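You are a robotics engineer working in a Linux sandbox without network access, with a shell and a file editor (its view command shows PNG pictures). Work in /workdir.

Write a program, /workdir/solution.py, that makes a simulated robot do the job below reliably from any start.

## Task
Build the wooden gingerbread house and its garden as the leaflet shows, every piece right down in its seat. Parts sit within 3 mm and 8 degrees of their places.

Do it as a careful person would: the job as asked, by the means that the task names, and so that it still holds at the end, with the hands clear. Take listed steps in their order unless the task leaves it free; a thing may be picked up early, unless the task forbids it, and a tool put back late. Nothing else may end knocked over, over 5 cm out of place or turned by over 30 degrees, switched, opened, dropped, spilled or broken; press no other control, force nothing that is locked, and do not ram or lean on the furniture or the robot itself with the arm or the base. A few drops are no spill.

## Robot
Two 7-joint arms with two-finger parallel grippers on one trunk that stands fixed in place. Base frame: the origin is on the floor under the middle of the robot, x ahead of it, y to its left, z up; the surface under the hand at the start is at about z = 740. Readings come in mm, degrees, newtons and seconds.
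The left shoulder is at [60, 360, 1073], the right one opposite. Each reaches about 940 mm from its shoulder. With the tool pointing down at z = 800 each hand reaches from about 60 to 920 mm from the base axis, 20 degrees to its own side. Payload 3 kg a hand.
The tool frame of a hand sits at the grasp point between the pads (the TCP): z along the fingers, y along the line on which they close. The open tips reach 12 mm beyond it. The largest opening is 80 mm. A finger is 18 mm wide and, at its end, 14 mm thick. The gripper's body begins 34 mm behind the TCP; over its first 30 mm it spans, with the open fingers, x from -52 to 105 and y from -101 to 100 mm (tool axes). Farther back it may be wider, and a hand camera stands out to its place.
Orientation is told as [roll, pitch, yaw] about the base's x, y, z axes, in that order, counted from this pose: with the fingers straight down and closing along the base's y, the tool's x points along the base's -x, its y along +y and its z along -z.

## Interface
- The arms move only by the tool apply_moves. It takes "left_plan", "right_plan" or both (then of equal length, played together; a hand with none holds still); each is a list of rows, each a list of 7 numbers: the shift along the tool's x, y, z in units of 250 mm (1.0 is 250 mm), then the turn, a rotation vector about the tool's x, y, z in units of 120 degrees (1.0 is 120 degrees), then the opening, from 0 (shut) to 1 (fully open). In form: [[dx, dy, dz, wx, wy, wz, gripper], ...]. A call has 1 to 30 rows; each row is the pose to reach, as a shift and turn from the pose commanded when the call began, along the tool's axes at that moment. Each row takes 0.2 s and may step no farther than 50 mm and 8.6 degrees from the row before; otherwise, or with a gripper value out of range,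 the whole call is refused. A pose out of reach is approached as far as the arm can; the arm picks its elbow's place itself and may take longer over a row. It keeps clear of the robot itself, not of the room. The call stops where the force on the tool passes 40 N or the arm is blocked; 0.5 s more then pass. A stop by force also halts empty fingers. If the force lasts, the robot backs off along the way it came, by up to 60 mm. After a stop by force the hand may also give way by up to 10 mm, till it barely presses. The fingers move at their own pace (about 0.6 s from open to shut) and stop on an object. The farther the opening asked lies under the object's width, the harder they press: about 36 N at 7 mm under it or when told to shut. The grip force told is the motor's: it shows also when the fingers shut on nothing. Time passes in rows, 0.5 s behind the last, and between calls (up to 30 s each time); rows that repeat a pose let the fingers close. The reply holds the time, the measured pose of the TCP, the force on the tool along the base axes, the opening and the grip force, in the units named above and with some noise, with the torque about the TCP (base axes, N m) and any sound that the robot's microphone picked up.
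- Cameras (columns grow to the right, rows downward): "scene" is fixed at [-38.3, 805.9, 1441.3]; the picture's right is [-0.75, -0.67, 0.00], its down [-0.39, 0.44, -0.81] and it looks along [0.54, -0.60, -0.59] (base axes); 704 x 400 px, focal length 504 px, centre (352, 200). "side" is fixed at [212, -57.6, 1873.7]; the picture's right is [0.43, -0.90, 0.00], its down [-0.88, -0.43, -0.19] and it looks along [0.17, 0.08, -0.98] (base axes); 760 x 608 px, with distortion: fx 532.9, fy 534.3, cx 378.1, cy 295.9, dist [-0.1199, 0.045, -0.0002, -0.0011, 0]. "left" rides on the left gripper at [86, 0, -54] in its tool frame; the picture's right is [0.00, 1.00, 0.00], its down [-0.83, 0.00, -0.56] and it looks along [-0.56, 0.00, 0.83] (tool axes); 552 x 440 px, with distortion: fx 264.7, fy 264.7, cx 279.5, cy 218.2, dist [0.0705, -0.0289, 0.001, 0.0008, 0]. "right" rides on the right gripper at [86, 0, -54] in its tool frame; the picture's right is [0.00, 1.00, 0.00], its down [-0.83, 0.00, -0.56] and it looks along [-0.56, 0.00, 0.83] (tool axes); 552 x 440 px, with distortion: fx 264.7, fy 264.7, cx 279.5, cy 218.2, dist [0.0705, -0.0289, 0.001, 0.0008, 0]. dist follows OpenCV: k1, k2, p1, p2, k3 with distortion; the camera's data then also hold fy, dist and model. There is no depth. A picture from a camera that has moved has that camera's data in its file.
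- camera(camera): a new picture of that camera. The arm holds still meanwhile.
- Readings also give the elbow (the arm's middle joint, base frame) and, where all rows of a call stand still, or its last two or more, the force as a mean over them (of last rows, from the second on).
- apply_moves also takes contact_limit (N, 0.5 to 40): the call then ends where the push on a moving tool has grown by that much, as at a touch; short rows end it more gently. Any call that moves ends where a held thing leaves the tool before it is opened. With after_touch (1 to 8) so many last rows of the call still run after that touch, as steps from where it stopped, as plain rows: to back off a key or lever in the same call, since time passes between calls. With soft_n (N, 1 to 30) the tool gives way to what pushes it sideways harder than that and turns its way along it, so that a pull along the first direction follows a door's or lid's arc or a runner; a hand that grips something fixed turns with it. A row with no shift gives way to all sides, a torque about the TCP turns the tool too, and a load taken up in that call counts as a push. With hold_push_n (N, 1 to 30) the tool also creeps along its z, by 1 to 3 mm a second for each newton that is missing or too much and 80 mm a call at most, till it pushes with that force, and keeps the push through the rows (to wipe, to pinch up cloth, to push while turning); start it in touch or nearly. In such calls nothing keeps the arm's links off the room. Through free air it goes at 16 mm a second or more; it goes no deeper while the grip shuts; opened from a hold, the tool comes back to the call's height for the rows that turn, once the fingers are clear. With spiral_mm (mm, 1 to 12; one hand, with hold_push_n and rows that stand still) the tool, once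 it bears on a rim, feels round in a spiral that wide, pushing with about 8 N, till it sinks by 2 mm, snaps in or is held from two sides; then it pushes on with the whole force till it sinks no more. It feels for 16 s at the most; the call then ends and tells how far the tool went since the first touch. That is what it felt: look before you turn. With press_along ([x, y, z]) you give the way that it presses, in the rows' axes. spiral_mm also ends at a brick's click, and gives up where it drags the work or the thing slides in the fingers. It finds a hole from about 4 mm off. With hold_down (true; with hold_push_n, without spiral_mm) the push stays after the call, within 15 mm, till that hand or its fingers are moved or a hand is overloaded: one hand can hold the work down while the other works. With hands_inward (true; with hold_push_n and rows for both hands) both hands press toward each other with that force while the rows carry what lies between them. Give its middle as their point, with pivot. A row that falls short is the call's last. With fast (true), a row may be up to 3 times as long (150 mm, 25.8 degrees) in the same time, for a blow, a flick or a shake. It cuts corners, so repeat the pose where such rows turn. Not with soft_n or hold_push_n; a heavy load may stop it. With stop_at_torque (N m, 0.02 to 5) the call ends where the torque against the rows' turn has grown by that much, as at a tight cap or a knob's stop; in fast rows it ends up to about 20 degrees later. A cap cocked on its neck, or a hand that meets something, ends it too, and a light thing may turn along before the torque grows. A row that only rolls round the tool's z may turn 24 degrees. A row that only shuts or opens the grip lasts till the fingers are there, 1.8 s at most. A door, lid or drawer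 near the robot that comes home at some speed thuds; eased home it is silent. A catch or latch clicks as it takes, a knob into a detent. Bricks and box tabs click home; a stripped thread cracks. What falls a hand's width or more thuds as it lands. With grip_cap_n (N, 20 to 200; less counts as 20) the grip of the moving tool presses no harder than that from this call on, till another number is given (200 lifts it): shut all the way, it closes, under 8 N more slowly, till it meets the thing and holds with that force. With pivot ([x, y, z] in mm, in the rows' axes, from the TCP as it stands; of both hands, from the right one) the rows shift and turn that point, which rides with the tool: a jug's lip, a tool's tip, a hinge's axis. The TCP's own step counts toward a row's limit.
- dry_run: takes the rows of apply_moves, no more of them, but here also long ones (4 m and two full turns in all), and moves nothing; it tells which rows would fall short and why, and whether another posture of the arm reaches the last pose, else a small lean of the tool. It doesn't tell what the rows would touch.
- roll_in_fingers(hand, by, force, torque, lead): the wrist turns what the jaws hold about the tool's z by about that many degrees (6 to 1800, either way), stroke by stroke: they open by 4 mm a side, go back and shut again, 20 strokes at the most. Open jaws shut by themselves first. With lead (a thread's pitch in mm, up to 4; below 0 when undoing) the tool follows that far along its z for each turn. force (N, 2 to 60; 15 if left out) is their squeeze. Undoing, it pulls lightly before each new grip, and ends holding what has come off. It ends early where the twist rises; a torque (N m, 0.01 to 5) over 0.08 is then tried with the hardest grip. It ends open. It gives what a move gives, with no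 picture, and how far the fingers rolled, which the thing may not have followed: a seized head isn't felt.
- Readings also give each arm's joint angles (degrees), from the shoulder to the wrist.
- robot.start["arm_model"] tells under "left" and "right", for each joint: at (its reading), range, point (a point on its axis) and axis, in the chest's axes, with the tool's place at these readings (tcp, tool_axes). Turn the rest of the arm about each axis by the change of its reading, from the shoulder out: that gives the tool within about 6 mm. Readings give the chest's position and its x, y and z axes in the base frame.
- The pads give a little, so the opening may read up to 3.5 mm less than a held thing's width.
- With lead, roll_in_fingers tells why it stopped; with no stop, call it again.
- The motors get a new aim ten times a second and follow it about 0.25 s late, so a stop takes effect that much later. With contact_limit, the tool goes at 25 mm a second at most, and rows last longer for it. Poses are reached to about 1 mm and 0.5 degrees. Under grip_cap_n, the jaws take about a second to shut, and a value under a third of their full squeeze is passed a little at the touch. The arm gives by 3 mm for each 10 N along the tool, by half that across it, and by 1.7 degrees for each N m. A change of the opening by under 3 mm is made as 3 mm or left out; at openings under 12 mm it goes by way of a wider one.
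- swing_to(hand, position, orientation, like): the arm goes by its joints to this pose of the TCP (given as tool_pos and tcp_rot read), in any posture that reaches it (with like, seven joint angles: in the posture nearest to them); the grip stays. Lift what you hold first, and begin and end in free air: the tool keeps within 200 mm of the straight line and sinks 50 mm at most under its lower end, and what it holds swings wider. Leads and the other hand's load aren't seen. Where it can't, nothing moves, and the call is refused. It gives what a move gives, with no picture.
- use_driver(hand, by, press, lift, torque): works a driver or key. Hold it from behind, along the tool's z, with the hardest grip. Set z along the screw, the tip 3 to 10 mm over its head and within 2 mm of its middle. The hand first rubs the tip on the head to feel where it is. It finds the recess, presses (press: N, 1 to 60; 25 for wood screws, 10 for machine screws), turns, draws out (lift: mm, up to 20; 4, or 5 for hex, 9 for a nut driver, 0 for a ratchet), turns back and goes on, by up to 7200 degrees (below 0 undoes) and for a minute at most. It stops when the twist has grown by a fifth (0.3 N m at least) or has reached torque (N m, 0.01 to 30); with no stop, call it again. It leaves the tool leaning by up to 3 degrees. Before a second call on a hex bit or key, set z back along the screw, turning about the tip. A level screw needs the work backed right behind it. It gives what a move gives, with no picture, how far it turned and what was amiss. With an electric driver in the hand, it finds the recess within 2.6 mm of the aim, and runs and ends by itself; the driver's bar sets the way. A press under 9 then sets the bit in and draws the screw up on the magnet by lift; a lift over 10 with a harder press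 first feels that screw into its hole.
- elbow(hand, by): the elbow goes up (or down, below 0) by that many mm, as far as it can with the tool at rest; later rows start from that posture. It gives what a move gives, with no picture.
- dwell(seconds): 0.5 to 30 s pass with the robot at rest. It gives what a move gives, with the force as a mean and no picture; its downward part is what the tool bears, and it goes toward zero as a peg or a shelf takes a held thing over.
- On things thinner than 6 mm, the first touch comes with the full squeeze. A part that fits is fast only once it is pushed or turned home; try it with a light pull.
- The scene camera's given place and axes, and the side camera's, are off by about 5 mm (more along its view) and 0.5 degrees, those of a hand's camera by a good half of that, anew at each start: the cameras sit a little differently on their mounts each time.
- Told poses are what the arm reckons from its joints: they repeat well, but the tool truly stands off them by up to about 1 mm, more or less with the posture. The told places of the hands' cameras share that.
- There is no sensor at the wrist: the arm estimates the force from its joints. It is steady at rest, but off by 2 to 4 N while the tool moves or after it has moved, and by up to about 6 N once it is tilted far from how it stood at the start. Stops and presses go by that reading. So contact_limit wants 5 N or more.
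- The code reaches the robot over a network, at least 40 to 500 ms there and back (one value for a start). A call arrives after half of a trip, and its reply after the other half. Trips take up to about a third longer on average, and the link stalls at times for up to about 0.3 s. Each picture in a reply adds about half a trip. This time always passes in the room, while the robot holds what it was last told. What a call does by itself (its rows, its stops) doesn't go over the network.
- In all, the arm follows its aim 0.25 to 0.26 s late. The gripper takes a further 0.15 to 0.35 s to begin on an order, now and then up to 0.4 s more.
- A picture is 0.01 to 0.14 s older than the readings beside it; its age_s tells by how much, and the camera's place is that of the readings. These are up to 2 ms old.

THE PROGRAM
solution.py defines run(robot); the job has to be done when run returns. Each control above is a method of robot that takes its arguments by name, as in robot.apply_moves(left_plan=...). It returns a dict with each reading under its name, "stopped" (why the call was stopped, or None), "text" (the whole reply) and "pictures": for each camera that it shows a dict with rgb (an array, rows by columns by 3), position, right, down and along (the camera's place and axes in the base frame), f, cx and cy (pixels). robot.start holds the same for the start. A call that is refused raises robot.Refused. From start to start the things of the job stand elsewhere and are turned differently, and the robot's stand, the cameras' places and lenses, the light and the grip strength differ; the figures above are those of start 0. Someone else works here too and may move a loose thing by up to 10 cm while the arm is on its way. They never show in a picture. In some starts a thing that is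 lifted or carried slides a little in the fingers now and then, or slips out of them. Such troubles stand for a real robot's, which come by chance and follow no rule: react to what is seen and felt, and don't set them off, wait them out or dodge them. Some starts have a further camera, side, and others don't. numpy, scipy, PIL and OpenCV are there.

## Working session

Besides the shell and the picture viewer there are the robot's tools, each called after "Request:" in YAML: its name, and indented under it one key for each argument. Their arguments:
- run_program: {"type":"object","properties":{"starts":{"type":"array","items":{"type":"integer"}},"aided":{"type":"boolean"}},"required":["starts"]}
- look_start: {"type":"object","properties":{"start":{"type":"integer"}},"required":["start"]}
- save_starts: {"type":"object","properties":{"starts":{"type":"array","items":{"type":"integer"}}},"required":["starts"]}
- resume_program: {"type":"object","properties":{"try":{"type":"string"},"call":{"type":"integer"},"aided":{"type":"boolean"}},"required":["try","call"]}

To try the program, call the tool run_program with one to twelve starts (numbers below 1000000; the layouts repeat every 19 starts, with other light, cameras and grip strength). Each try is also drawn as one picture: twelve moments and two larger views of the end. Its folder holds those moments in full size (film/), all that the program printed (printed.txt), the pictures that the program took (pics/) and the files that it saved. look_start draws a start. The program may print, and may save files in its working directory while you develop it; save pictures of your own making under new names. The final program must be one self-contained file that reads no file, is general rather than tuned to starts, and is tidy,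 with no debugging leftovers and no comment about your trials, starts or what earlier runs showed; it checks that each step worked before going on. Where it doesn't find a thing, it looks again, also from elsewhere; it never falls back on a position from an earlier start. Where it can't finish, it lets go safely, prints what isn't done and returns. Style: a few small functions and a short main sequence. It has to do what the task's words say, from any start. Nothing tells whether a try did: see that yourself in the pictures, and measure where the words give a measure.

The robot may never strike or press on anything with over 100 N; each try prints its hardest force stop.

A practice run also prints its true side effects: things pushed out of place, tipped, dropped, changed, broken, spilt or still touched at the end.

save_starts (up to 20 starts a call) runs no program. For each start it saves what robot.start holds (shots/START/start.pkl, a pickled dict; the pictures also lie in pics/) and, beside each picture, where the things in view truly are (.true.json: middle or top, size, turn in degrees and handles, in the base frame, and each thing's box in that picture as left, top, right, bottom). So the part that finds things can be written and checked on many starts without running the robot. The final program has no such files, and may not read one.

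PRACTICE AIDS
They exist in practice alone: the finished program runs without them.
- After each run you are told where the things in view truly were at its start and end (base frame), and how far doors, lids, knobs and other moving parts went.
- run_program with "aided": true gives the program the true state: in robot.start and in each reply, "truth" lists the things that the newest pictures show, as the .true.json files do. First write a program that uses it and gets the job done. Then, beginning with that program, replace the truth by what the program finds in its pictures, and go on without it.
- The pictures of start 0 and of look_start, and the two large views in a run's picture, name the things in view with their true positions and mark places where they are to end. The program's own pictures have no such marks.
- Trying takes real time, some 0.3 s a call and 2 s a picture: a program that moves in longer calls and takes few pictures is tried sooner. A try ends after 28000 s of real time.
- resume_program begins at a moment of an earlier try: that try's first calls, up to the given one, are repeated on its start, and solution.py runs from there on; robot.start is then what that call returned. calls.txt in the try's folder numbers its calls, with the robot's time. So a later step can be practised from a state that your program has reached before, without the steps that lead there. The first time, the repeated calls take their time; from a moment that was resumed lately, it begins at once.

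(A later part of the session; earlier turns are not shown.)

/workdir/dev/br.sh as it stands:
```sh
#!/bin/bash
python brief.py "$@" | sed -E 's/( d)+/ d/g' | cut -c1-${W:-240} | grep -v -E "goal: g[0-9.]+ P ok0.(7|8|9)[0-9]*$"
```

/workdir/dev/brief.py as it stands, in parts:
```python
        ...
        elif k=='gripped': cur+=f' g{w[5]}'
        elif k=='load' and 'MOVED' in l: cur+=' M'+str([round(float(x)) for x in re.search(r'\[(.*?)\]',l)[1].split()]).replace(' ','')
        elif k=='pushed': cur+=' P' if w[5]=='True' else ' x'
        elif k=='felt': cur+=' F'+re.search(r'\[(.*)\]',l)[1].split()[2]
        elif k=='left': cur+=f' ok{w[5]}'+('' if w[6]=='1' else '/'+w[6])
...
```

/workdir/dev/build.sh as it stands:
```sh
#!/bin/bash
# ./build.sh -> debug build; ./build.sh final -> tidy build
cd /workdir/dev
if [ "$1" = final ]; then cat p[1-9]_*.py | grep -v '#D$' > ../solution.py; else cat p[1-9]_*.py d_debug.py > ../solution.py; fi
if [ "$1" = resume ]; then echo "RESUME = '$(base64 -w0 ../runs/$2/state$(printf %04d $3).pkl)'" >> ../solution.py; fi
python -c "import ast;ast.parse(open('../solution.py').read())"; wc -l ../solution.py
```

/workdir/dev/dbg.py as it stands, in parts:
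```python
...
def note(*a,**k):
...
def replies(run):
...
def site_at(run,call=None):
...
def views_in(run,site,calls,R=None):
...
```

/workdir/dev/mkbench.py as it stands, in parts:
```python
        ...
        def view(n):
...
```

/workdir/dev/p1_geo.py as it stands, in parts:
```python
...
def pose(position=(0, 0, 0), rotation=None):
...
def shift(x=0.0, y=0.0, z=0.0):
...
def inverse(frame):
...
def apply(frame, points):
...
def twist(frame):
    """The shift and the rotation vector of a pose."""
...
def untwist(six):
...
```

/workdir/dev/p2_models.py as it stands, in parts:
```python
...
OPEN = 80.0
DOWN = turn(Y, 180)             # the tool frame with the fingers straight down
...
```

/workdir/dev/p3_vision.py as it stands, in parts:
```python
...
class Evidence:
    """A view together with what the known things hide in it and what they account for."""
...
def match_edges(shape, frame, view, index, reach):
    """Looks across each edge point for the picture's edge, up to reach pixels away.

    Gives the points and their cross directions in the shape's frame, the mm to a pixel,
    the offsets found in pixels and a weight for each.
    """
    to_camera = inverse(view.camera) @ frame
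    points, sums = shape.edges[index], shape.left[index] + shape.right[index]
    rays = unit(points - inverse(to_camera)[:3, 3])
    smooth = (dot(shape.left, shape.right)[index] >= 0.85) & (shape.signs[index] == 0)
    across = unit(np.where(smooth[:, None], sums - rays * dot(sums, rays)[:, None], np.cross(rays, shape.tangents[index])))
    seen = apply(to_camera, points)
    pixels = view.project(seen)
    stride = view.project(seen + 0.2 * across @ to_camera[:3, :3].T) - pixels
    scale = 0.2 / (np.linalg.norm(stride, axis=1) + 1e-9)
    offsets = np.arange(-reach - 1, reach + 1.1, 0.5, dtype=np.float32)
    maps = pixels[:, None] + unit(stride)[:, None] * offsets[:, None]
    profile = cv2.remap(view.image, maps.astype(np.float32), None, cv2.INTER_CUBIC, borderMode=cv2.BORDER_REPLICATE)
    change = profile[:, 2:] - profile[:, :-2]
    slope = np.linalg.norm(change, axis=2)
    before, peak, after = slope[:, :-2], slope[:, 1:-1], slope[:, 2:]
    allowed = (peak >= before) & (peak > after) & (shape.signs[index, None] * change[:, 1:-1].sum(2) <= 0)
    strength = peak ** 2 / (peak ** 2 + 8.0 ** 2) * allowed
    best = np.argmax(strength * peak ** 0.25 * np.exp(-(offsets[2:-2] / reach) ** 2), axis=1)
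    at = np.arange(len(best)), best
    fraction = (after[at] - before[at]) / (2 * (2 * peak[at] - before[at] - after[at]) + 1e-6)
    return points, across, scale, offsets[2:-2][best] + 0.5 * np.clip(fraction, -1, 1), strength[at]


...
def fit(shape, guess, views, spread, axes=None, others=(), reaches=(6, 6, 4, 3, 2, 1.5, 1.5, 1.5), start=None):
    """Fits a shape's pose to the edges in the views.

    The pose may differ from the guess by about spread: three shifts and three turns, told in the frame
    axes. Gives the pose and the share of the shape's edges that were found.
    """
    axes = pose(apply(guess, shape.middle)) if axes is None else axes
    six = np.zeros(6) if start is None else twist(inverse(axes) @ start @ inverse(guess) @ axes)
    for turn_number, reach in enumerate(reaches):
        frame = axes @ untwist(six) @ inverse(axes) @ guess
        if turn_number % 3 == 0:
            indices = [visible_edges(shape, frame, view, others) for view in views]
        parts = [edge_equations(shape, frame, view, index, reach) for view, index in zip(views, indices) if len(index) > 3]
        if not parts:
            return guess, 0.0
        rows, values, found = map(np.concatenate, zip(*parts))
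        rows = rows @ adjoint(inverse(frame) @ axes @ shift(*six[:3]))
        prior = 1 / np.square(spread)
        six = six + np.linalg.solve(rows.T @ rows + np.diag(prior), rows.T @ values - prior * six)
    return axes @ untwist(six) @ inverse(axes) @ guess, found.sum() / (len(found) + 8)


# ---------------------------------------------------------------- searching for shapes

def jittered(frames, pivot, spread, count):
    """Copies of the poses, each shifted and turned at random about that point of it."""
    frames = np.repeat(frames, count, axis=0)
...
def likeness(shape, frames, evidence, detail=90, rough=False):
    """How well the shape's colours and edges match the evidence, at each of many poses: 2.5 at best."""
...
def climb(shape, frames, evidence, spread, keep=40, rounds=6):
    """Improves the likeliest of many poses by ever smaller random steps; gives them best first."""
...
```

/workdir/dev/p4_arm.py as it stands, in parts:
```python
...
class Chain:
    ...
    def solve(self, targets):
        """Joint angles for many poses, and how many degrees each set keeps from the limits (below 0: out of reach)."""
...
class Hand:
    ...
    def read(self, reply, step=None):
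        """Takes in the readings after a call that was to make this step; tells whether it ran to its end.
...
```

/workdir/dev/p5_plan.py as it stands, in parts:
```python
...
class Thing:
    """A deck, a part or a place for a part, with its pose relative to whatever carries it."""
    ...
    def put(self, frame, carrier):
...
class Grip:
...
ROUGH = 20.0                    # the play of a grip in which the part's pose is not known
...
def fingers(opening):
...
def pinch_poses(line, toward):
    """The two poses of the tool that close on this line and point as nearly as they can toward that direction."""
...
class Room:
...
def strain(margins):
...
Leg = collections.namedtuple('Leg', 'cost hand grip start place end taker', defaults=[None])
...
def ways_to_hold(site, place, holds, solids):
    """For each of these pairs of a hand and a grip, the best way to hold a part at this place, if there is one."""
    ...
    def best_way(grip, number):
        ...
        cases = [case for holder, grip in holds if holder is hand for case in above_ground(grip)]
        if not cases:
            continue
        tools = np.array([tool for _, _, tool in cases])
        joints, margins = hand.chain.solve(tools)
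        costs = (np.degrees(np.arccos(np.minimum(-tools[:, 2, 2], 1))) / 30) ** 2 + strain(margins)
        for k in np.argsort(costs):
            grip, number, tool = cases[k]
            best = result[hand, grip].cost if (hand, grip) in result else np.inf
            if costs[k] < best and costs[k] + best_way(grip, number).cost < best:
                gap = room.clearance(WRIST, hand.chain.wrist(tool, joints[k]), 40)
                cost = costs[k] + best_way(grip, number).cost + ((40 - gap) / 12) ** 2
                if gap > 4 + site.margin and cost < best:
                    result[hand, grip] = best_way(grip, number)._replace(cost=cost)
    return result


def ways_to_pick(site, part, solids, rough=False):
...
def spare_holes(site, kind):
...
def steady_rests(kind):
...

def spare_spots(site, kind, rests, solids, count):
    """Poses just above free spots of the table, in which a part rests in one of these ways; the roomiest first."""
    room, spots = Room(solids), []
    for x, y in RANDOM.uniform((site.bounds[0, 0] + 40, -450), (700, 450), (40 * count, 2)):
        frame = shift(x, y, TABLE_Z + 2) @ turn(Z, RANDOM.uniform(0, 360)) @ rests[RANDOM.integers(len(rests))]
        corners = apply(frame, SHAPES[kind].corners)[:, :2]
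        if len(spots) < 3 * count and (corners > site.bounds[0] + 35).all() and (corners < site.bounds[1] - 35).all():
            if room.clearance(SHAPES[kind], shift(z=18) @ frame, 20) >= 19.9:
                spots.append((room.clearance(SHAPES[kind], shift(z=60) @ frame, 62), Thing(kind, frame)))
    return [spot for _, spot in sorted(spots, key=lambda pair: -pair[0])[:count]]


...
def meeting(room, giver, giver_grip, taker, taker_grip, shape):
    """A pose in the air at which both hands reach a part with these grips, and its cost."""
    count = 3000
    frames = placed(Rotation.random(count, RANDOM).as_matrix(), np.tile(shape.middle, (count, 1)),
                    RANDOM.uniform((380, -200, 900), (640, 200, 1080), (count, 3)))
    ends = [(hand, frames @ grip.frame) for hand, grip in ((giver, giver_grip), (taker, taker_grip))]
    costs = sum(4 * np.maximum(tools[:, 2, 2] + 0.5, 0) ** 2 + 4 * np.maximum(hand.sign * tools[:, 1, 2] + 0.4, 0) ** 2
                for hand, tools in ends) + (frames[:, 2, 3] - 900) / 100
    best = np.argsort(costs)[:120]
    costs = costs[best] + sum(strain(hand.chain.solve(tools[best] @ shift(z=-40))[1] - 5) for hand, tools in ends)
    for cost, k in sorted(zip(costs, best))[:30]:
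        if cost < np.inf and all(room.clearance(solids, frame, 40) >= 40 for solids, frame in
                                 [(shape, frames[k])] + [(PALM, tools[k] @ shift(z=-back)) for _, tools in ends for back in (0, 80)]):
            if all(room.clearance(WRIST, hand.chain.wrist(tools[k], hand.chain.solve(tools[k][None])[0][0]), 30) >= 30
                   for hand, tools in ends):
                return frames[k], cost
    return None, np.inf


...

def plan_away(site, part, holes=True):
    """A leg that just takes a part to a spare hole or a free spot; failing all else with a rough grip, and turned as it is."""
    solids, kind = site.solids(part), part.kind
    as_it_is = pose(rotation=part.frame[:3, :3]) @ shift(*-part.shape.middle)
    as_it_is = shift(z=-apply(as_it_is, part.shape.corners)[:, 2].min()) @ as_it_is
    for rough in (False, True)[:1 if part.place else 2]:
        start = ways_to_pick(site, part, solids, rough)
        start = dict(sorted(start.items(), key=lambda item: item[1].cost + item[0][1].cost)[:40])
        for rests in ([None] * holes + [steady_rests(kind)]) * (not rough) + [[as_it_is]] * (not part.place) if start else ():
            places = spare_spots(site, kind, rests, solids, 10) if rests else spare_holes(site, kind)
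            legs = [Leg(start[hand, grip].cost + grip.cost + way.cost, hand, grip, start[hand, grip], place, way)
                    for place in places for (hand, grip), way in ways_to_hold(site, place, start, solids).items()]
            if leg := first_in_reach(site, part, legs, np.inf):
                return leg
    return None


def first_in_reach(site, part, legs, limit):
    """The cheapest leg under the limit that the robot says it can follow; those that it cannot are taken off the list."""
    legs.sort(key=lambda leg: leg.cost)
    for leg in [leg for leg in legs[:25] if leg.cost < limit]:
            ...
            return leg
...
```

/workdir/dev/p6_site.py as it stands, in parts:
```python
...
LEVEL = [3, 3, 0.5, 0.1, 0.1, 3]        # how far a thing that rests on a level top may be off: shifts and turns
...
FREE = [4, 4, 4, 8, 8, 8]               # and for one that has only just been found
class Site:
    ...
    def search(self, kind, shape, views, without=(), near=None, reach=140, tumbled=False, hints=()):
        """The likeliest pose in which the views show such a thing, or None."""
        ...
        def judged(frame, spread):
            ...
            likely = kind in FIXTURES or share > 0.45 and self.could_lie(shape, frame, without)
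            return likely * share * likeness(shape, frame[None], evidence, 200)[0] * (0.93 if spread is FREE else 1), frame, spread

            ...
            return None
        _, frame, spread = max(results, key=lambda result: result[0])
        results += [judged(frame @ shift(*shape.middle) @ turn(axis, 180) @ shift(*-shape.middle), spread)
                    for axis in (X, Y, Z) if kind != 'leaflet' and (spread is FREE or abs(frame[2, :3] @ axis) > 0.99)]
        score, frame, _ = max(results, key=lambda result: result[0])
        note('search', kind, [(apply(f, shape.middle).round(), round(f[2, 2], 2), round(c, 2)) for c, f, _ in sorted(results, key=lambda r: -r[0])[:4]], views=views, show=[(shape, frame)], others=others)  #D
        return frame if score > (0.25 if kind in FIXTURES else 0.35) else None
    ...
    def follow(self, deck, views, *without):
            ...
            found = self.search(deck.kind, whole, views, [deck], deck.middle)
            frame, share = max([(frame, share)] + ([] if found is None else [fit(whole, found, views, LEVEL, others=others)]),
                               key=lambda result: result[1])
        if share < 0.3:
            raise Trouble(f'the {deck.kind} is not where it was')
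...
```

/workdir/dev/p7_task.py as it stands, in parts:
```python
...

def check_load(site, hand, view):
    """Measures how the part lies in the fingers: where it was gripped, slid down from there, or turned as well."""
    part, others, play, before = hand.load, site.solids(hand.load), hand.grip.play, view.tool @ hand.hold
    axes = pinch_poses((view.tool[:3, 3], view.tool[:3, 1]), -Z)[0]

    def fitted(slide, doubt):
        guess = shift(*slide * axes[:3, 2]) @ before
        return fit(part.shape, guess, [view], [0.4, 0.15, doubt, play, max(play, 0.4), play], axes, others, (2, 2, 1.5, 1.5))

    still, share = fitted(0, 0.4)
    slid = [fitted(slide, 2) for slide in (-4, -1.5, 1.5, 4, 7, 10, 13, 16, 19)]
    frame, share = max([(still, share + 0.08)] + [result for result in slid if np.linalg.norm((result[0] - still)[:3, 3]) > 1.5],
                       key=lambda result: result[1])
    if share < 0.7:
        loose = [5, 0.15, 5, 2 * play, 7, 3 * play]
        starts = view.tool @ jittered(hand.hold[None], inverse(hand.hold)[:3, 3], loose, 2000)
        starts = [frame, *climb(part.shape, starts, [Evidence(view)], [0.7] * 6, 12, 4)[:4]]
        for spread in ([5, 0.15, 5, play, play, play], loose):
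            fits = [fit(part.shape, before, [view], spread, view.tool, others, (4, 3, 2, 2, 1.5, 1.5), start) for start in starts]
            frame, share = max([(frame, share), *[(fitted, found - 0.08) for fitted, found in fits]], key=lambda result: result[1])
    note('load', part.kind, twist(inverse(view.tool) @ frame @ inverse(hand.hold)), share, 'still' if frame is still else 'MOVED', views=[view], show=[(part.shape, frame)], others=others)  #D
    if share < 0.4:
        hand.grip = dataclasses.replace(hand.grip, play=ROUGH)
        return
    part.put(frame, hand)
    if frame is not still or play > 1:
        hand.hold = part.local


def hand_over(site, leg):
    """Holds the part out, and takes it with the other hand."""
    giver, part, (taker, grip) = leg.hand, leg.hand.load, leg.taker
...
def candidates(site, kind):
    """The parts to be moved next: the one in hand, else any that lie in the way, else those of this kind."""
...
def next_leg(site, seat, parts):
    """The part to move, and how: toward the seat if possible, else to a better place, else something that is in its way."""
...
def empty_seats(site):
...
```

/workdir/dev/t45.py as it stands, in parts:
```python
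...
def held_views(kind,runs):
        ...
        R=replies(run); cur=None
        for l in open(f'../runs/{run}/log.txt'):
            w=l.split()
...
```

```bash
cd /workdir/dev; python - <<'E'
s=open('p7_task.py').read()
a=s.index("def check_load("); b=s.index("def hand_over(")
s=s[:a]+'''def check_load(site, hand, view):
    """Measures how the part lies in the fingers; the more it would have moved there, the better the picture has to match."""
    part, others, play, before = hand.load, site.solids(hand.load), hand.grip.play, view.tool @ hand.hold
    axes = pinch_poses((view.tool[:3, 3], view.tool[:3, 1]), -Z)[0]

    def slid(depth, doubt):
        guess = shift(*depth * axes[:3, 2]) @ before
        return fit(part.shape, guess, [view], [0.4, 0.15, doubt, play, max(play, 0.4), play], axes, others, (2, 2, 1.5, 1.5))

    still, share = slid(0, 0.4)
    results = [(still, share + 0.08)]
    results += [result for result in (slid(depth, 2) for depth in (-4, -1.5, 1.5, 4, 7, 10, 13, 16, 19))
                if np.linalg.norm((result[0] - still)[:3, 3]) > 1.5]
    if best(results)[1] < 0.7:
        shifted, turned = [5, 0.15, 5, play, play, play], [5, 0.15, 5, 2 * play, 7, 3 * play]
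        starts = view.tool @ jittered(hand.hold[None], inverse(hand.hold)[:3, 3], turned, 2000)
        for start in [best(results)[0], *climb(part.shape, starts, [Evidence(view)], [0.7] * 6, 12, 4)[:4]]:
            for spread, handicap in ((shifted, 0.06), (turned, 0.11)):
                frame, share = fit(part.shape, before, [view], spread, view.tool, others, (4, 3, 2, 2, 1.5, 1.5), start)
                results.append((frame, share - handicap))
    frame, share = best(results)
    note('load', part.kind, twist(inverse(view.tool) @ frame @ inverse(hand.hold)), share, 'still' if frame is still else 'MOVED', results[0][1], views=[view], show=[(part.shape, frame)], others=others)  #D
    if share < 0.36:
        hand.grip = dataclasses.replace(hand.grip, play=ROUGH)
        return
    part.put(frame, hand)
    if frame is not still or play > 1:
        hand.hold = part.local


'''+s[b:]
open('p7_task.py','w').write(s)
s=open('p3_vision.py').read()
s=s.replace('''    return axes @ untwist(six) @ inverse(axes) @ guess, found.sum() / (len(found) + 8)
''','''    return axes @ untwist(six) @ inverse(axes) @ guess, found.sum() / (len(found) + 8)


def best(results):
    """Of results that each hold a pose and its score, the one with the highest score."""
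    return max(results, key=lambda result: result[1])
''')
open('p3_vision.py','w').write(s)
s=open('p6_site.py').read()
s=s.replace("            return likely * share * likeness(shape, frame[None], evidence, 200)[0] * (0.93 if spread is FREE else 1), frame, spread","            return frame, likely * share * likeness(shape, frame[None], evidence, 200)[0] * (0.93 if spread is FREE else 1), spread")
s=s.replace("        _, frame, spread = max(results, key=lambda result: result[0])","        frame, _, spread = best(results)")
s=s.replace("        score, frame, _ = max(results, key=lambda result: result[0])","        frame, score, _ = best(results)")
s=s.replace("for c, f, _ in sorted(results, key=lambda r: -r[0])[:4]]","for f, c, _ in sorted(results, key=lambda r: -r[1])[:4]]")
s=s.replace('''            frame, share = max([(frame, share)] + ([] if found is None else [fit(whole, found, views, LEVEL, others=others)]),
                               key=lambda result: result[1])
''','''            if found is not None:
                frame, share = best([(frame, share), fit(whole, found, views, LEVEL, others=others)])
''')
open('p6_site.py','w').write(s)
s=open('p5_plan.py').read()
a=s.index("def plan_away("); b=s.index("def first_in_reach(")
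s=s[:a]+'''def plan_away(site, part, holes=True):
    """A leg that just takes a part to a spare hole or a free spot; failing all else with a rough grip, and turned as it is."""
    solids, kind = site.solids(part), part.kind
    anyhow = [[lowered(part.shape, part.frame, part.shape.corners)]] * (not part.place)
    if part.carrier in site.hands:
        tips = apply(inverse(part.local), fingers(OPEN).corners)
        anyhow.append([lowered(part.shape, DOWN @ part.local, np.r_[part.shape.corners, tips])])
    for rough in (False, True)[:1 if part.place else 2]:
        start = ways_to_pick(site, part, solids, rough)
        start = dict(sorted(start.items(), key=lambda item: item[1].cost + item[0][1].cost)[:40])
        for rests in ([None] * holes + [steady_rests(kind)]) * (not rough) + anyhow if start else ():
            places = spare_spots(site, kind, rests, solids, 10) if rests else spare_holes(site, kind)
            legs = [Leg(start[hand, grip].cost + grip.cost + way.cost, hand, grip, start[hand, grip], place, way)
                    for place in places for (hand, grip), way in ways_to_hold(site, place, start, solids).items()]
            if leg := first_in_reach(site, part, legs, np.inf):
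                return leg
    return None


'''+s[b:]
s=s.replace('''def spare_spots(''','''def lowered(shape, frame, points):
    """The shape turned as in this pose, over the origin and with the lowest of these points at z = 0."""
    frame = pose(rotation=frame[:3, :3]) @ shift(*-shape.middle)
    return shift(z=-apply(frame, points)[:, 2].min()) @ frame


def spare_spots(''')
s=s.replace("            best = result[hand, grip].cost if (hand, grip) in result else np.inf\n            if costs[k] < best and costs[k] + best_way(grip, number).cost < best:","            least = result[hand, grip].cost if (hand, grip) in result else np.inf\n            if costs[k] < least and costs[k] + best_way(grip, number).cost < least:").replace("if gap > 4 + site.margin and cost < best:","if gap > 4 + site.margin and cost < least:")
s=s.replace('''    best = np.argsort(costs)[:120]
    costs = costs[best] + sum(strain(hand.chain.solve(tools[best] @ shift(z=-40))[1] - 5) for hand, tools in ends)
    for cost, k in sorted(zip(costs, best))[:30]:''','''    picks = np.argsort(costs)[:120]
    costs = costs[picks] + sum(strain(hand.chain.solve(tools[picks] @ shift(z=-40))[1] - 5) for hand, tools in ends)
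    for cost, k in sorted(zip(costs, picks))[:30]:''')
open('p5_plan.py','w').write(s)
s=open('p3_vision.py').read()
s=s.replace("    best = np.argmax(strength","    strongest = np.argmax(strength").replace("at = np.arange(len(best)), best","at = np.arange(len(strongest)), strongest").replace("offsets[2:-2][best]","offsets[2:-2][strongest]")
open('p3_vision.py','w').write(s)
E
grep -n "best" p[1-7]*.py | grep -v best_way | cut -c1-110; cat t35.py | head -30; cat > t52.py <<'E'
from dbg import *
run,c=sys.argv[1],int(sys.argv[2])
site=site_at(run,c); seat=empty_seats(site)[0]; t=time.time()
part,leg=next_leg(site,seat,candidates(site,seat.kind)); print(part.kind,leg.hand.side,leg.cost,twist(leg.grip.frame@DOWN),leg.place.frame[:3,3],leg.place.depth,site.margin,time.time()-t)
E
export OMP_NUM_THREADS=1; python t52.py 016_start14 432 & python t52.py 016_start17 489; wait
```

```text
p3_vision.py:210:def best(results):
p3_vision.py:228:    """How well the shape's colours and edges match the evidence, at each of many poses: 2.5 
p3_vision.py:260:    """Improves the likeliest of many poses by ever smaller random steps; gives them best fir
p5_plan.py:237:    """For each of these pairs of a hand and a grip, the best way to hold a part at this place,
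p6_site.py:122:        frame, _, spread = best(results)
p6_site.py:125:        frame, score, _ = best(results)
p6_site.py:248:                frame, share = best([(frame, share), fit(whole, found, views, LEVEL, others=oth
p7_task.py:77:    if best(results)[1] < 0.7:
p7_task.py:80:        for start in [best(results)[0], *climb(part.shape, starts, [Evidence(view)], [0.7] * 6, 
p7_task.py:84:    frame, share = best(results)
from bench import *
def sub(shape,keep):
    s=copy.copy(shape)
    for n in('edges','tangents','left','right','signs','steps'): setattr(s,n,getattr(shape,n)[keep])
    return s
E=[]
for b in B[int(sys.argv[1])::2]:
    if b['kind'] not in('post','gumdrop','fence','lollipop'): continue
    site,h,part,place,mk=setup(b); vs=[mk(v) for v in b['sight']][-2:]; d=place.carrier; d0=d.local.copy(); l0=part.local.copy(); res=[]
    for v in vs: site.follow(d,[v]) if (h.read(b['sight'][-2:][vs.index(v)][1]) or 1) else 0
    res.append(error(b,site,h,part,place)); d1=d.local.copy()
    sh=d.shape; near=sub(sh,(sh.signs!=0)&(np.linalg.norm(sh.edges-place.local[:3,3],axis=1)<45)); 
    def local(vs,spread):
        oth=site.solids(d,h)+[(t.shape,t.frame) for t in site.things if t.carrier is d]+[(part.shape,v.tool@part.local) for v in vs[-1:]]
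        d.local,share=fit(near,d1,vs,spread,place.frame*0+d1@place.local,oth,(3,3,2,1.5,1.5)); return error(b,site,h,part,place)
    res.append(local(vs,[1.5,1.5,1,.05,.05,.2])); d2=d.local.copy()
    for v in vs: h.read(b['sight'][-2:][vs.index(v)][1]); check_load(site,h,v)
    res.append(error(b,site,h,part,place)); d.local=d1; res.append(error(b,site,h,part,place))
    print(b['run'][2:],b['call'],b['kind'][:4],round(np.degrees(np.arcsin(h.frame[2,0]))),b['tries'],*[r.round(1) for r in res],flush=True); E.append(res)
print(np.sqrt(np.mean(np.square(E),0)))
gumdrop left 11.792165970220807 [  0.     0.    16.67   0.   -40.     0.  ] [625.21  44.89 758.  ] 12 2.5 10.979970455169678
gumdrop right 0.36924939606233426 [-1.15  0.19  9.53  0.18 62.16  0.23] [522.53 273.91 750.98] 0.0 2.5 11.477364301681519
```

```bash
cd /workdir/dev; cat > t53.py <<'E'
from dbg import *
import dbg,re
for run in sys.argv[1:]:
    R=replies(run); cur=None; out=[]; n=0
    for l in open(f'../runs/{run}/log.txt'):
        w=l.split()
        if len(w)<5: continue
        if w[3]=='LEG': cur=dict(kind=w[4],six=np.array(re.search(r'\[(.*)\]',l)[1].split(),float),n=0,width=float(w[7]),play=float(w[8]))
        if cur and w[3]=='gripped': cur['err']=np.array(re.search(r'\[(.*)\]',l)[1].split(),float)
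        if cur and w[3]=='load' and cur['n']==0 and 'err' in cur:
            c=int(w[1][1:]); site=site_at(run,c); v=views_in(run,site,[c],R)[0]; cur['n']=1; h=v.hand; n+=1
            h.bias=inverse(h.offset@h.reading)@v.tool
            G=untwist(cur['six'])@inverse(DOWN); part=Thing(cur['kind'],untwist(-cur['err']*(1,0,1,0,1,0))@inverse(G),h)
            h.load,h.grip,h.hold=part,Grip(G,cur['width'],0,cur['play']),part.local; log=[]
            dbg.note=lambda *a,**k:log.append(a); dbg.check_load(site,h,v); a=log[-1]
            if a[4]!='still' or a[3]<0.6: print(run[2:],c,a[1],round(cur['six'][4]),a[2].round(1),round(a[3],2),a[4],round(a[5],2),'| was',re.sub(r' +',' ',re.search(r'\[(.*?)\]',l)[1]),flush=True)
    print(run,n)
E
export OMP_NUM_THREADS=1; python t53.py 016_start3 016_start14 013_start9 015_start10 > /tmp/a.txt & python t53.py 016_start12 016_start17 013_start8 013_start10 > /tmp/b.txt; wait; cat /tmp/a.txt /tmp/b.txt
```

```text
016_start3 21
6_start14 313 roof 0 [ 1.2 -0.   6.9  0.2  0.   0.4] 0.79 MOVED 0.22 | was  1.37 -0.11 6.77 0.06 0.08 0.09
6_start14 430 gumdrop 55 [ 5.4 -0.1 -4.2  0.1 -8.   0.4] 0.7 MOVED 0.48 | was  5.56 -0.1 -4.36 0.05 -7.43 0.26
016_start14 15
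3_start9 502 gumdrop -37 [ 1.   0.   1.2  0.  -0.1 -0. ] 0.76 MOVED 0.31 | was  0.39 0.03 1.55 0.05 2.27 -0.06
013_start9 21
5_start10 357 chimney -46 [ 0.6 -0.1  0.5 -0.8  0.4 -2.1] 0.7 MOVED 0.64 | was -0.5 -0.04 1. 0.22 -0.54 -0.97
015_start10 21
016_start12 21
6_start17 452 gumdrop 0 [-2.  -0.   0.9  0.  -0.1 -0. ] 0.72 MOVED 0.7 | was -0.27 -0.04 0.05 0.04 -3.47 -0.01
016_start17 16
3_start8 439 gumdrop -75 [-0.1  0.  -0.1 -0.1  0.3 -0.2] 0.5 still 0.5 | was -0.09 -0.02 -0.08 0.46 -0.03 -0.3 
3_start8 542 gumdrop -20 [-0.6 -0.1 -0.5  0.1  0.  -0. ] 0.68 MOVED 0.45 | was  0.44 -0.1 -1.8 0.24 1.62 -0.23
013_start8 21
3_start10 398 lollipop -10 [ 0.5  0.   1.7 -0.1  0.2  0. ] 0.89 MOVED 0.82 | was  0.55 0.03 1.66 -0.06 0.18 0.04
3_start10 452 gumdrop -37 [-0.7 -0.  -0.3 -0.   0.1  0. ] 0.66 MOVED 0.59 | was  0.61 0. -2.03 0.14 2.64 -0.24
013_start10 17
```

```bash
cd /workdir/dev; python - <<'E'
s=open('p7_task.py').read()
s=s.replace('''    def slid(depth, doubt):
        guess = shift(*depth * axes[:3, 2]) @ before
        return fit(part.shape, guess, [view], [0.4, 0.15, doubt, play, max(play, 0.4), play], axes, others, (2, 2, 1.5, 1.5))

    still, share = slid(0, 0.4)
''','''    def slid(depth, doubt, reaches=(2, 2, 1.5, 1.5)):
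        guess = shift(*depth * axes[:3, 2]) @ before
        return fit(part.shape, guess, [view], [0.3, 0.15, doubt, play, max(play, 0.4), play], axes, others, reaches)

    still, share = best([slid(0, 0.3), slid(0, 0.3, (5, 4, 3, 2, 1.5, 1.5))])
''')
open('p7_task.py','w').write(s)
E
export OMP_NUM_THREADS=1; python t53.py 016_start3 016_start14 013_start9 015_start10 > /tmp/a.txt & python t53.py 016_start12 016_start17 013_start8 013_start10 > /tmp/b.txt; wait; cat /tmp/a.txt /tmp/b.txt | grep -v "^01"
```

```text
6_start14 313 roof 0 [ 1.3 -0.   6.9  0.2  0.   0.4] 0.79 MOVED 0.23 | was  1.37 -0.11 6.77 0.06 0.08 0.09
6_start14 430 gumdrop 55 [ 5.4 -0.1 -4.1  0.1 -8.   0.4] 0.7 MOVED 0.51 | was  5.56 -0.1 -4.36 0.05 -7.43 0.26
3_start9 502 gumdrop -37 [ 1.   0.   1.2  0.  -0.1 -0. ] 0.76 MOVED 0.31 | was  0.39 0.03 1.55 0.05 2.27 -0.06
3_start8 439 gumdrop -75 [-0.1  0.  -0.1  0.   0.3 -0.7] 0.55 still 0.55 | was -0.09 -0.02 -0.08 0.46 -0.03 -0.3 
3_start10 398 lollipop -10 [ 0.5  0.   1.7 -0.1  0.2  0. ] 0.89 MOVED 0.83 | was  0.55 0.03 1.66 -0.06 0.18 0.04
```

```bash
cd /workdir/dev; ./build.sh; mkdir -p old3; cp p[1-7]_*.py d_debug.py old3/
```

```text
2090 ../solution.py
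```

Request:
run_program:
  starts: [14,15,16,18]

```text
start 14: the program ran to its end; ended at 1794 s after 835 calls; force stops 0; side effects: none; picture: runs/017_start14/film.png
truly, at the start (base frame, mm): snowy base board middle [681.0, -79.0, 749.0], turned 0.0 degrees; grooved corner post middle [698.0, -275.0, 787.0], turned -90.0 degrees; grooved corner post middle [698.0, -335.0, 787.0], turned -90.0 degrees; grooved corner post middle [698.0, -395.0, 787.0], turned -90.0 degrees; grooved corner post middle [698.0, -455.0, 787.0], turned -90.0 degrees; window wall middle [650.0, 186.0, 788.0], turned -96.0 degrees; window wall middle [700.0, 181.0, 788.0], turned -96.0 degrees; door gable middle [749.0, 176.0, 809.0], turned -96.0 degrees; door gable middle [799.0, 171.0, 809.0], turned -96.0 degrees; white ridge beam middle [497.0, 41.0, 753.0], turned 172.0 degrees; roof panel middle [535.0, 192.0, 756.0], turned 7.0 degrees; roof panel middle [667.0, 371.0, 756.0], turned -147.0 degrees; red chimney middle [843.0, -145.0, 763.0], turned 89.0 degrees; wooden lollipop middle [768.0, -315.0, 791.0], turned -90.0 degrees; wooden lollipop middle [768.0, -415.0, 791.0], turned -90.0 degrees; wooden gumdrop middle [593.0, -539.0, 756.0], turned -16.0 degrees
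truly, at the end (base frame, mm): snowy base board middle [681.0, -79.0, 749.0], turned 0.0 degrees; grooved corner post middle [627.0, 1.0, 787.0], turned 179.0 degrees; grooved corner post middle [737.0, 0.0, 787.0], turned 178.0 degrees; grooved corner post middle [736.0, -90.0, 787.0], turned -1.0 degrees; grooved corner post middle [626.0, -89.0, 787.0], turned 179.0 degrees; window wall middle [626.0, -45.0, 801.0], turned 89.0 degrees; window wall middle [736.0, -46.0, 801.0], turned -90.0 degrees; door gable middle [682.0, 0.0, 822.0], turned 180.0 degrees; door gable middle [682.0, -90.0, 822.0], turned 180.0 degrees; white ridge beam middle [682.0, -45.0, 883.0], turned 180.0 degrees; roof panel middle [731.0, -44.0, 868.0], turned 0.0 degrees; roof panel middle [633.0, -45.0, 868.0], turned 180.0 degrees; red chimney middle [682.0, -44.0, 908.0], turned 180.0 degrees; wooden lollipop middle [575.0, -122.0, 791.0], turned 180.0 degrees; wooden lollipop middle [787.0, -125.0, 791.0], turned 0.0 degrees; wooden gumdrop middle [708.0, -127.0, 762.0], turned -30.0 degrees
Trying again: the post slipped out of the fingers.
Trying again: the lollipop did not stay in its place.
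Trying again: the gumdrop did not stay in its place.
Trying again: the gumdrop slipped out of the fingers.
Trying again: the gumdrop slipped out of the fingers.
The house and its garden are built.

start 15: the program ran to its end; ended at 1011 s after 604 calls; force stops 0; side effects: none; picture: runs/017_start15/film.png
truly, at the start (base frame, mm): snowy base board middle [619.0, 53.0, 749.0], turned -100.0 degrees; grooved corner post middle [599.0, -181.0, 787.0], turned -90.0 degrees; grooved corner post middle [599.0, -241.0, 787.0], turned -90.0 degrees; grooved corner post middle [599.0, -301.0, 787.0], turned -90.0 degrees; grooved corner post middle [599.0, -361.0, 787.0], turned -90.0 degrees; window wall middle [589.0, 379.0, 788.0], turned -122.0 degrees; window wall middle [631.0, 353.0, 788.0], turned -122.0 degrees; door gable middle [673.0, 326.0, 809.0], turned -122.0 degrees; door gable middle [715.0, 299.0, 809.0], turned -122.0 degrees; white ridge beam middle [439.0, 108.0, 753.0], turned -21.0 degrees; roof panel middle [448.0, 293.0, 756.0], turned -165.0 degrees; roof panel middle [434.0, 449.0, 756.0], turned 1.0 degrees; red chimney middle [390.0, -235.0, 763.0], turned -44.0 degrees; wooden lollipop middle [669.0, -221.0, 791.0], turned -90.0 degrees; wooden lollipop middle [669.0, -321.0, 791.0], turned -90.0 degrees; wooden gumdrop middle [395.0, -286.0, 756.0], turned -2.0 degrees
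truly, at the end (base frame, mm): snowy base board middle [619.0, 53.0, 749.0], turned -100.0 degrees; grooved corner post middle [708.0, 93.0, 787.0], turned 80.0 degrees; grooved corner post middle [688.0, -15.0, 787.0], turned -101.0 degrees; grooved corner post middle [619.0, 109.0, 787.0], turned -100.0 degrees; grooved corner post middle [600.0, 1.0, 787.0], turned -101.0 degrees; window wall middle [663.0, 101.0, 801.0], turned 170.0 degrees; window wall middle [644.0, -7.0, 801.0], turned 170.0 degrees; door gable middle [698.0, 39.0, 822.0], turned -100.0 degrees; door gable middle [609.0, 55.0, 822.0], turned -100.0 degrees; white ridge beam middle [655.0, 47.0, 883.0], turned 80.0 degrees; roof panel middle [664.0, 96.0, 868.0], turned 80.0 degrees; roof panel middle [646.0, -2.0, 868.0], turned -100.0 degrees; red chimney middle [655.0, 48.0, 908.0], turned -101.0 degrees; wooden lollipop middle [593.0, 165.0, 791.0], turned -100.0 degrees; wooden lollipop middle [556.0, -43.0, 791.0], turned -101.0 degrees; wooden gumdrop middle [532.0, 42.0, 762.0], turned 146.0 degrees
The house and its garden are built.

start 16: the program ran to its end; ended at 1213 s after 702 calls; force stops 0; side effects: none; picture: runs/017_start16/film.png
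truly, at the start (base frame, mm): snowy base board middle [507.0, -19.0, 749.0], turned -89.0 degrees; grooved corner post middle [467.0, -266.0, 787.0], turned -86.0 degrees; grooved corner post middle [471.0, -326.0, 787.0], turned -86.0 degrees; grooved corner post middle [475.0, -386.0, 787.0], turned -86.0 degrees; grooved corner post middle [480.0, -445.0, 787.0], turned -86.0 degrees; window wall middle [479.0, 228.0, 788.0], turned -88.0 degrees; window wall middle [529.0, 230.0, 788.0], turned -88.0 degrees; door gable middle [579.0, 232.0, 809.0], turned -88.0 degrees; door gable middle [629.0, 234.0, 809.0], turned -88.0 degrees; white ridge beam middle [366.0, -21.0, 753.0], turned 7.0 degrees; roof panel middle [364.0, 195.0, 756.0], turned -5.0 degrees; roof panel middle [340.0, 339.0, 756.0], turned 9.0 degrees; red chimney middle [670.0, -343.0, 763.0], turned 52.0 degrees; wooden lollipop middle [540.0, -301.0, 791.0], turned -86.0 degrees; wooden lollipop middle [547.0, -401.0, 791.0], turned -86.0 degrees; wooden gumdrop middle [292.0, -159.0, 756.0], turned 4.0 degrees
truly, at the end (base frame, mm): snowy base board middle [507.0, -19.0, 749.0], turned -89.0 degrees; grooved corner post middle [587.0, 37.0, 787.0], turned -179.0 degrees; grooved corner post middle [589.0, -73.0, 787.0], turned -89.0 degrees; grooved corner post middle [497.0, 36.0, 787.0], turned -89.0 degrees; grooved corner post middle [498.0, -74.0, 787.0], turned 90.0 degrees; window wall middle [543.0, -74.0, 801.0], turned -179.0 degrees; door gable middle [588.0, -17.0, 822.0], turned -89.0 degrees; door gable middle [497.0, -19.0, 822.0], turned -89.0 degrees; white ridge beam middle [542.0, -18.0, 883.0], turned 91.0 degrees; roof panel middle [542.0, 31.0, 868.0], turned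 -89.0 degrees; roof panel middle [544.0, -67.0, 868.0], turned 91.0 degrees; red chimney middle [542.0, -18.0, 908.0], turned -180.0 degrees; wooden lollipop middle [461.0, 86.0, 791.0], turned -89.0 degrees; wooden lollipop middle [464.0, -126.0, 791.0], turned -89.0 degrees; wooden gumdrop middle [460.0, 7.0, 762.0], turned -147.0 degrees; wooden gumdrop middle [461.0, -46.0, 762.0], turned -55.0 degrees
Trying again: the fingers missed the post.
Trying again: the post slipped out of the fingers.
The house and its garden are built.

start 18: the program ran to its end; ended at 1002 s after 572 calls; force stops 0; side effects: none; picture: runs/017_start18/film.png
truly, at the start (base frame, mm): snowy base board middle [665.0, 94.0, 749.0], turned -80.0 degrees; grooved corner post middle [644.0, -130.0, 787.0], turned -92.0 degrees; grooved corner post middle [641.0, -190.0, 787.0], turned -92.0 degrees; grooved corner post middle [639.0, -250.0, 787.0], turned -92.0 degrees; grooved corner post middle [637.0, -310.0, 787.0], turned -92.0 degrees; window wall middle [651.0, 377.0, 788.0], turned -85.0 degrees; window wall middle [701.0, 381.0, 788.0], turned -85.0 degrees; door gable middle [751.0, 385.0, 809.0], turned -85.0 degrees; door gable middle [801.0, 389.0, 809.0], turned -85.0 degrees; white ridge beam middle [490.0, -5.0, 753.0], turned -10.0 degrees; roof panel middle [481.0, 325.0, 756.0], turned 170.0 degrees; roof panel middle [506.0, 478.0, 756.0], turned 179.0 degrees; red chimney middle [578.0, -456.0, 763.0], turned -80.0 degrees; wooden lollipop middle [712.0, -173.0, 791.0], turned -92.0 degrees; wooden lollipop middle [708.0, -273.0, 791.0], turned -92.0 degrees; wooden gumdrop middle [426.0, 174.0, 756.0], turned -84.0 degrees
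truly, at the end (base frame, mm): snowy base board middle [665.0, 94.0, 749.0], turned -80.0 degrees; grooved corner post middle [733.0, 163.0, 787.0], turned -170.0 degrees; grooved corner post middle [753.0, 54.0, 787.0], turned 10.0 degrees; grooved corner post middle [645.0, 147.0, 787.0], turned -169.0 degrees; grooved corner post middle [665.0, 38.0, 787.0], turned -170.0 degrees; window wall middle [689.0, 155.0, 801.0], turned -170.0 degrees; window wall middle [709.0, 46.0, 801.0], turned 10.0 degrees; door gable middle [743.0, 109.0, 822.0], turned 100.0 degrees; door gable middle [655.0, 93.0, 822.0], turned -80.0 degrees; white ridge beam middle [698.0, 100.0, 883.0], turned 100.0 degrees; roof panel middle [707.0, 52.0, 868.0], turned -80.0 degrees; roof panel middle [690.0, 149.0, 868.0], turned 100.0 degrees; red chimney middle [698.0, 100.0, 908.0], turned 11.0 degrees; wooden lollipop middle [601.0, 192.0, 791.0], turned -80.0 degrees; wooden lollipop middle [639.0, -18.0, 791.0], turned -80.0 degrees; wooden gumdrop middle [614.0, 112.0, 762.0], turned -53.0 degrees
Trying again: no grip brings the gumdrop any further.
Trying again: no grip brings the gumdrop any further.
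Trying again: no grip brings the gumdrop any further.
Not done. Still to be seated: gumdrop, fence, fence.
```

```bash
cd /workdir/dev; W=420 ./br.sh 017_start14 017_start15 017_start16 017_start18; OMP_NUM_THREADS=1 python t50.py 017_start18 600
```

```text
== 017_start14
c95 post r c0.0 w20 goal: g19.7 [c107 apply_moves stopped in row 1 (right hand): the held thing left the too] !!c107 the post slipped out of the fingers S(post [741,-394,768] z-0.0 1.39 #56) S(post [741,-394,767] z0.0 1.42 #57)
c123 post r c0.0 w20 goal: g19.5 M[0,0,10,0,0,0]
c140 post r c0.0 w20 goal: P ok0.82
c154 post r c14.1 w20 hand: g19.4 g19.7
c186 post l c0.1 w20 goal: P ok0.84
c357 roof l c2.7 w18 goal: g16.6 M[0,0,1,0,1,2] P ok0.92
c385 chimney r c1.9 w24 goal: g23.4 P ok0.69
c409 lollipop r c0.2 w10 goal: g9.4 P ok0.39/3 !!c437 the lollipop did not stay in its place S(lollipop [575,-122,791] z1.0 0.48 #209) S(lollipop [575,-122,791] z1.0 0.47 #210)
c501 gumdrop r c12.2 w18 goal: g16.5 M[-3,0,7,0,6,1]
c519 gumdrop r c20.3 w18 hole: x F7.66 x F7.57 @ F-1.83 ok0.81/7
c556 gumdrop r c12.9 w18 goal: g16.6 M[-3,0,3,0,0,0]
c572 gumdrop r c5.4 w18 goal: P ok0.7 !!c584 the gumdrop did not stay in its place S(gumdrop [709,-126,759] z1.0 0.53 #274) S(gumdrop [709,-126,759] z1.0 0.55 #275)
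c593 gumdrop r c15.6 w18 goal: g16.8 M[2,0,-2,-1,-1,0]
c606 gumdrop r c5.6 w18 goal: P ok0.7
c647 gumdrop r c4.8 w18 goal: g16.5 [c660 apply_moves stopped in row 18 (right hand): the held thing left the to] !!c660 the gumdrop slipped out of the fingers S(gumdrop [741,-204,749] z0.0 0.98 #306) S(gumdrop [741,-204,749] z0.0 1.05 #307)
c674 gumdrop r c4.0 w20 R spot: g6.6 [c688 apply_moves stopped in row 18 (right hand): the held thing left the to] !!c688 the gumdrop slipped out of the fingers S(gumdrop [547,243,749] z-0.0 0.9 #312) S(gumdrop [547,243,750] z0.0 0.96 #313)
c716 gumdrop l c14.7 w8 hand: g6.6 g16.6
c748 gumdrop r c1.0 w18 goal: M[-1,0,2,0,0,0] P ok0.78
1794s c835 p209 END cpu 345.02 wall 1739.82 rss 609
== 017_start15
c336 chimney l c0.0 w24 goal: g23.4 x F10.75 P ok0.73
c469 gumdrop r c2.1 w18 goal: g16.9 P ok0.68
1011s c604 p137 END cpu 256.52 wall 1207.65 rss 652
== 017_start16
c49 post l c0.0 w20 goal: S(tray [365,-432,789] z1.0 0.05 #20) !!c58 the fingers missed the post
c60 post l c0.0 w20 goal: S(tray [439,-359,789] z1.0 0.67 #25)
c116 post r c0.0 w20 goal: g19.7 [c129 apply_moves stopped in row 4 (right hand): the held thing left the too] !!c129 the post slipped out of the fingers S(post [533,-198,758] z0.27 1.18 #66) S(post [528,-209,762] z-0.26 1.3 #67)
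c155 post l c12.1 w20 hand: g19.4 g19.7
c188 post r c0.1 w20 goal: P ok0.85
c332 beam l c0.0 w14 goal: S(beam [318,30,752] z1.0 1.64 #145)
c338 beam l c0.0 w14 goal: S(beam [307,43,753] z1.0 1.71 #148)
c397 roof r c2.7 w18 goal: g16.8 S(board [383,46,818] z1.0 -0.0 #188) P ok0.9
c423 chimney r c0.0 w24 goal: g23.3 P ok0.69
c478 lollipop r c0.2 w10 goal: g9.5 P ok0.88 d
c530 gumdrop r c9.6 w18 goal: g16.7 P ok0.65
c557 gumdrop l c2.1 w18 goal: g16.7 x F11.19 x F11.68 @ F-0.02 ok0.85
c643 fence r c4.4 w56 goal: g55.3 M[-1,0,3,0,0,0]
c661 fence r c0.5 w56 goal: P ok0.77
1212s c702 p165 END cpu 318.25 wall 1428.77 rss 633
== 017_start18
c254 gable l c0.0 w6 goal: g5.4 x F1.31 ok0.85
c281 beam l c0.0 w14 goal: g13.6 x F8.19 P ok0.89
c313 roof l c2.7 w18 goal: g16.7 M[0,0,1,-1,0,-4] P ok0.92
c396 lollipop l c1.8 w10 goal: g9.5 M[3,0,6,0,0,0]
c413 lollipop l c0.7 w10 goal: P ok0.69
c451 gumdrop r c9.1 w18 goal: S(gumdrop [451,130,749] z-0.0 0.53 #206)
c460 gumdrop l c24.6 w18 hole: g16.3 P ok0.81
c514 gumdrop r c10.0 w18 goal: g16.7 P ok0.67
c540 gumdrop r c2.1 w18 goal: g16.7 P ok0.79 !!c566 no grip brings the gumdrop any further !!c567 no grip brings the gumdrop any further !!c568 no grip brings the gumdrop any further
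1002s c572 p132 END cpu 236.79 wall 1134.54 rss 368
seat gumdrop [587.74  52.95 758.  ] [('gumdrop', array([ 503., -124.,  761.]), np.float64(1.0), True)] failures 0
2.5 [('left', np.float64(-0.0), np.float64(6.7)), ('left', np.float64(-20.0), np.float64(1.7)), ('left', np.float64(-37.0), np.float64(2.9)), ('left', np.float64(40.0), np.float64(3.0)), ('left', np.float64(-40.0), np.float64(3.1)), ('left', np.float64(-43.0), np.float64(6.4)), ('left', np.float64(55.0), np.float64(4.8)), ('right', np.float64(-0.0), np.float64(6.7)), ('right', np.float64(-20.0), np.float64(1.7)), ('right', np.float64(-37.0), np.float64(2.8)), ('right', np.float64(40.0), np.float64(3.0)), ('right', np.float64(-40.0), np.float64(3.1)), ('right', np.float64(-43.0), np.float64(5.9)), ('right', np.float64(55.0), np.float64(5.0))]
0 [('left', np.float64(-0.0), np.float64(6.7)), ('left', np.float64(-20.0), np.float64(1.7)), ('left', np.float64(-37.0), np.float64(2.9)), ('left', np.float64(40.0), np.float64(3.0)), ('left', np.float64(-40.0), np.float64(3.1)), ('left', np.float64(-43.0), np.float64(6.4)), ('left', np.float64(55.0), np.float64(4.8)), ('right', np.float64(-0.0), np.float64(6.7)), ('right', np.float64(-20.0), np.float64(1.7)), ('right', np.float64(-37.0), np.float64(2.8)), ('right', np.float64(40.0), np.float64(3.0)), ('right', np.float64(-40.0), np.float64(3.1)), ('right', np.float64(-43.0), np.float64(5.9)), ('right', np.float64(55.0), np.float64(5.0))]
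-3 [('left', np.float64(-0.0), np.float64(6.7)), ('left', np.float64(-20.0), np.float64(1.7)), ('left', np.float64(-37.0), np.float64(2.9)), ('left', np.float64(40.0), np.float64(3.0)), ('left', np.float64(-40.0), np.float64(3.1)), ('left', np.float64(-43.0), np.float64(6.4)), ('left', np.float64(55.0), np.float64(4.8)), ('right', np.float64(-0.0), np.float64(6.7)), ('right', np.float64(-20.0), np.float64(1.7)), ('right', np.float64(-37.0), np.float64(2.8)), ('right', np.float64(40.0), np.float64(3.0)), ('right', np.float64(-40.0), np.float64(3.1)), ('right', np.float64(-43.0), np.float64(5.9)), ('right', np.float64(55.0), np.float64(5.0))]
18 [  0. -20. -10.] [14. 13. 13. 13. 16. 16.] 1.5 ik 39.0 48.0 wrist [16, 16] 228
18 [  0. -20.  10.] [16. 16. 16. 16. 16. 16.] 1.5 ik 47.0 47.0 wrist [16, 16] 228
18 [  0. -37. -10.] [16. 16. 16. 16. 16. 16.] 1.5 ik 14.0 24.0 wrist [16, 16] 200
18 [  0. -37.   0.] [16. 16. 16. 16. 16. 16.] 1.4 ik 21.0 31.0 wrist [16, 16] 200
18 [   0.   40. -170.] [16. 16. 16. 16. 16. 16.] 1.5 ik 28.0 23.0 wrist [16, 16] 193
18 [ -0. -20.   0.] [16. 16. 16. 16. 16. 16.] 1.2 ik 42.0 51.0 wrist [16, 16] 228
18 [   0.   55. -180.] [15. 16. 16. 16. 16. 16.] 1.5 ik 7.0 22.0 wrist [15, 16] 153
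18 [  0.  40. 170.] [12. 12. 11. 16. 16. 16.] 1.5 ik 10.0 44.0 wrist [16, 16] 193
post [ 0.5 -0.1  0.  -0.  -0.1 -0.2]; post [ 0.6 -0.  -0.  -0.2  0.2  0.2]; post [ 0.4 -0.1  0.   0.1 -0.1  0. ]; post [ 0.5 -0.2  0.   0.1  0.1  0.2]; lollipop [ 0.2  0.7  0.4 -0.  -0.8  0. ]; lollipop [ 0.  -0.2  0.  -0.1  0.6 -0. ]; wall [ 0.   0.1 -0.   0.3 -0.2  0.1]; wall [ 0.   0.1  0.   0.1 -0.1  0.2]; gable [0.3 0.2 0.3 0.1 0.1 1.1]; gable [-0.9  0.2  0.3 -0.1  0.1 -1.2]; roof [ 0.3  0.1  0.2  0.2  0.2 -0. ]; roof [-1.1  0.9  0.8 -0.2 -0.  -0. ]; beam [-0.2 -0.9  0.1 -0.6 -0.6  0.2]; chimney [ 1.   0.7 -0.  -0.1 -0.5  0.4]; gumdrop [-0.1 -0.2  0.2 -0.5 -0.1 -0.3]; gumdrop [-0.2  0.1  0.  -0.  -0.1 -0.1]; gumdrop [ 0.3  0.  -0.  -0.   0.  -0.1]; 
```

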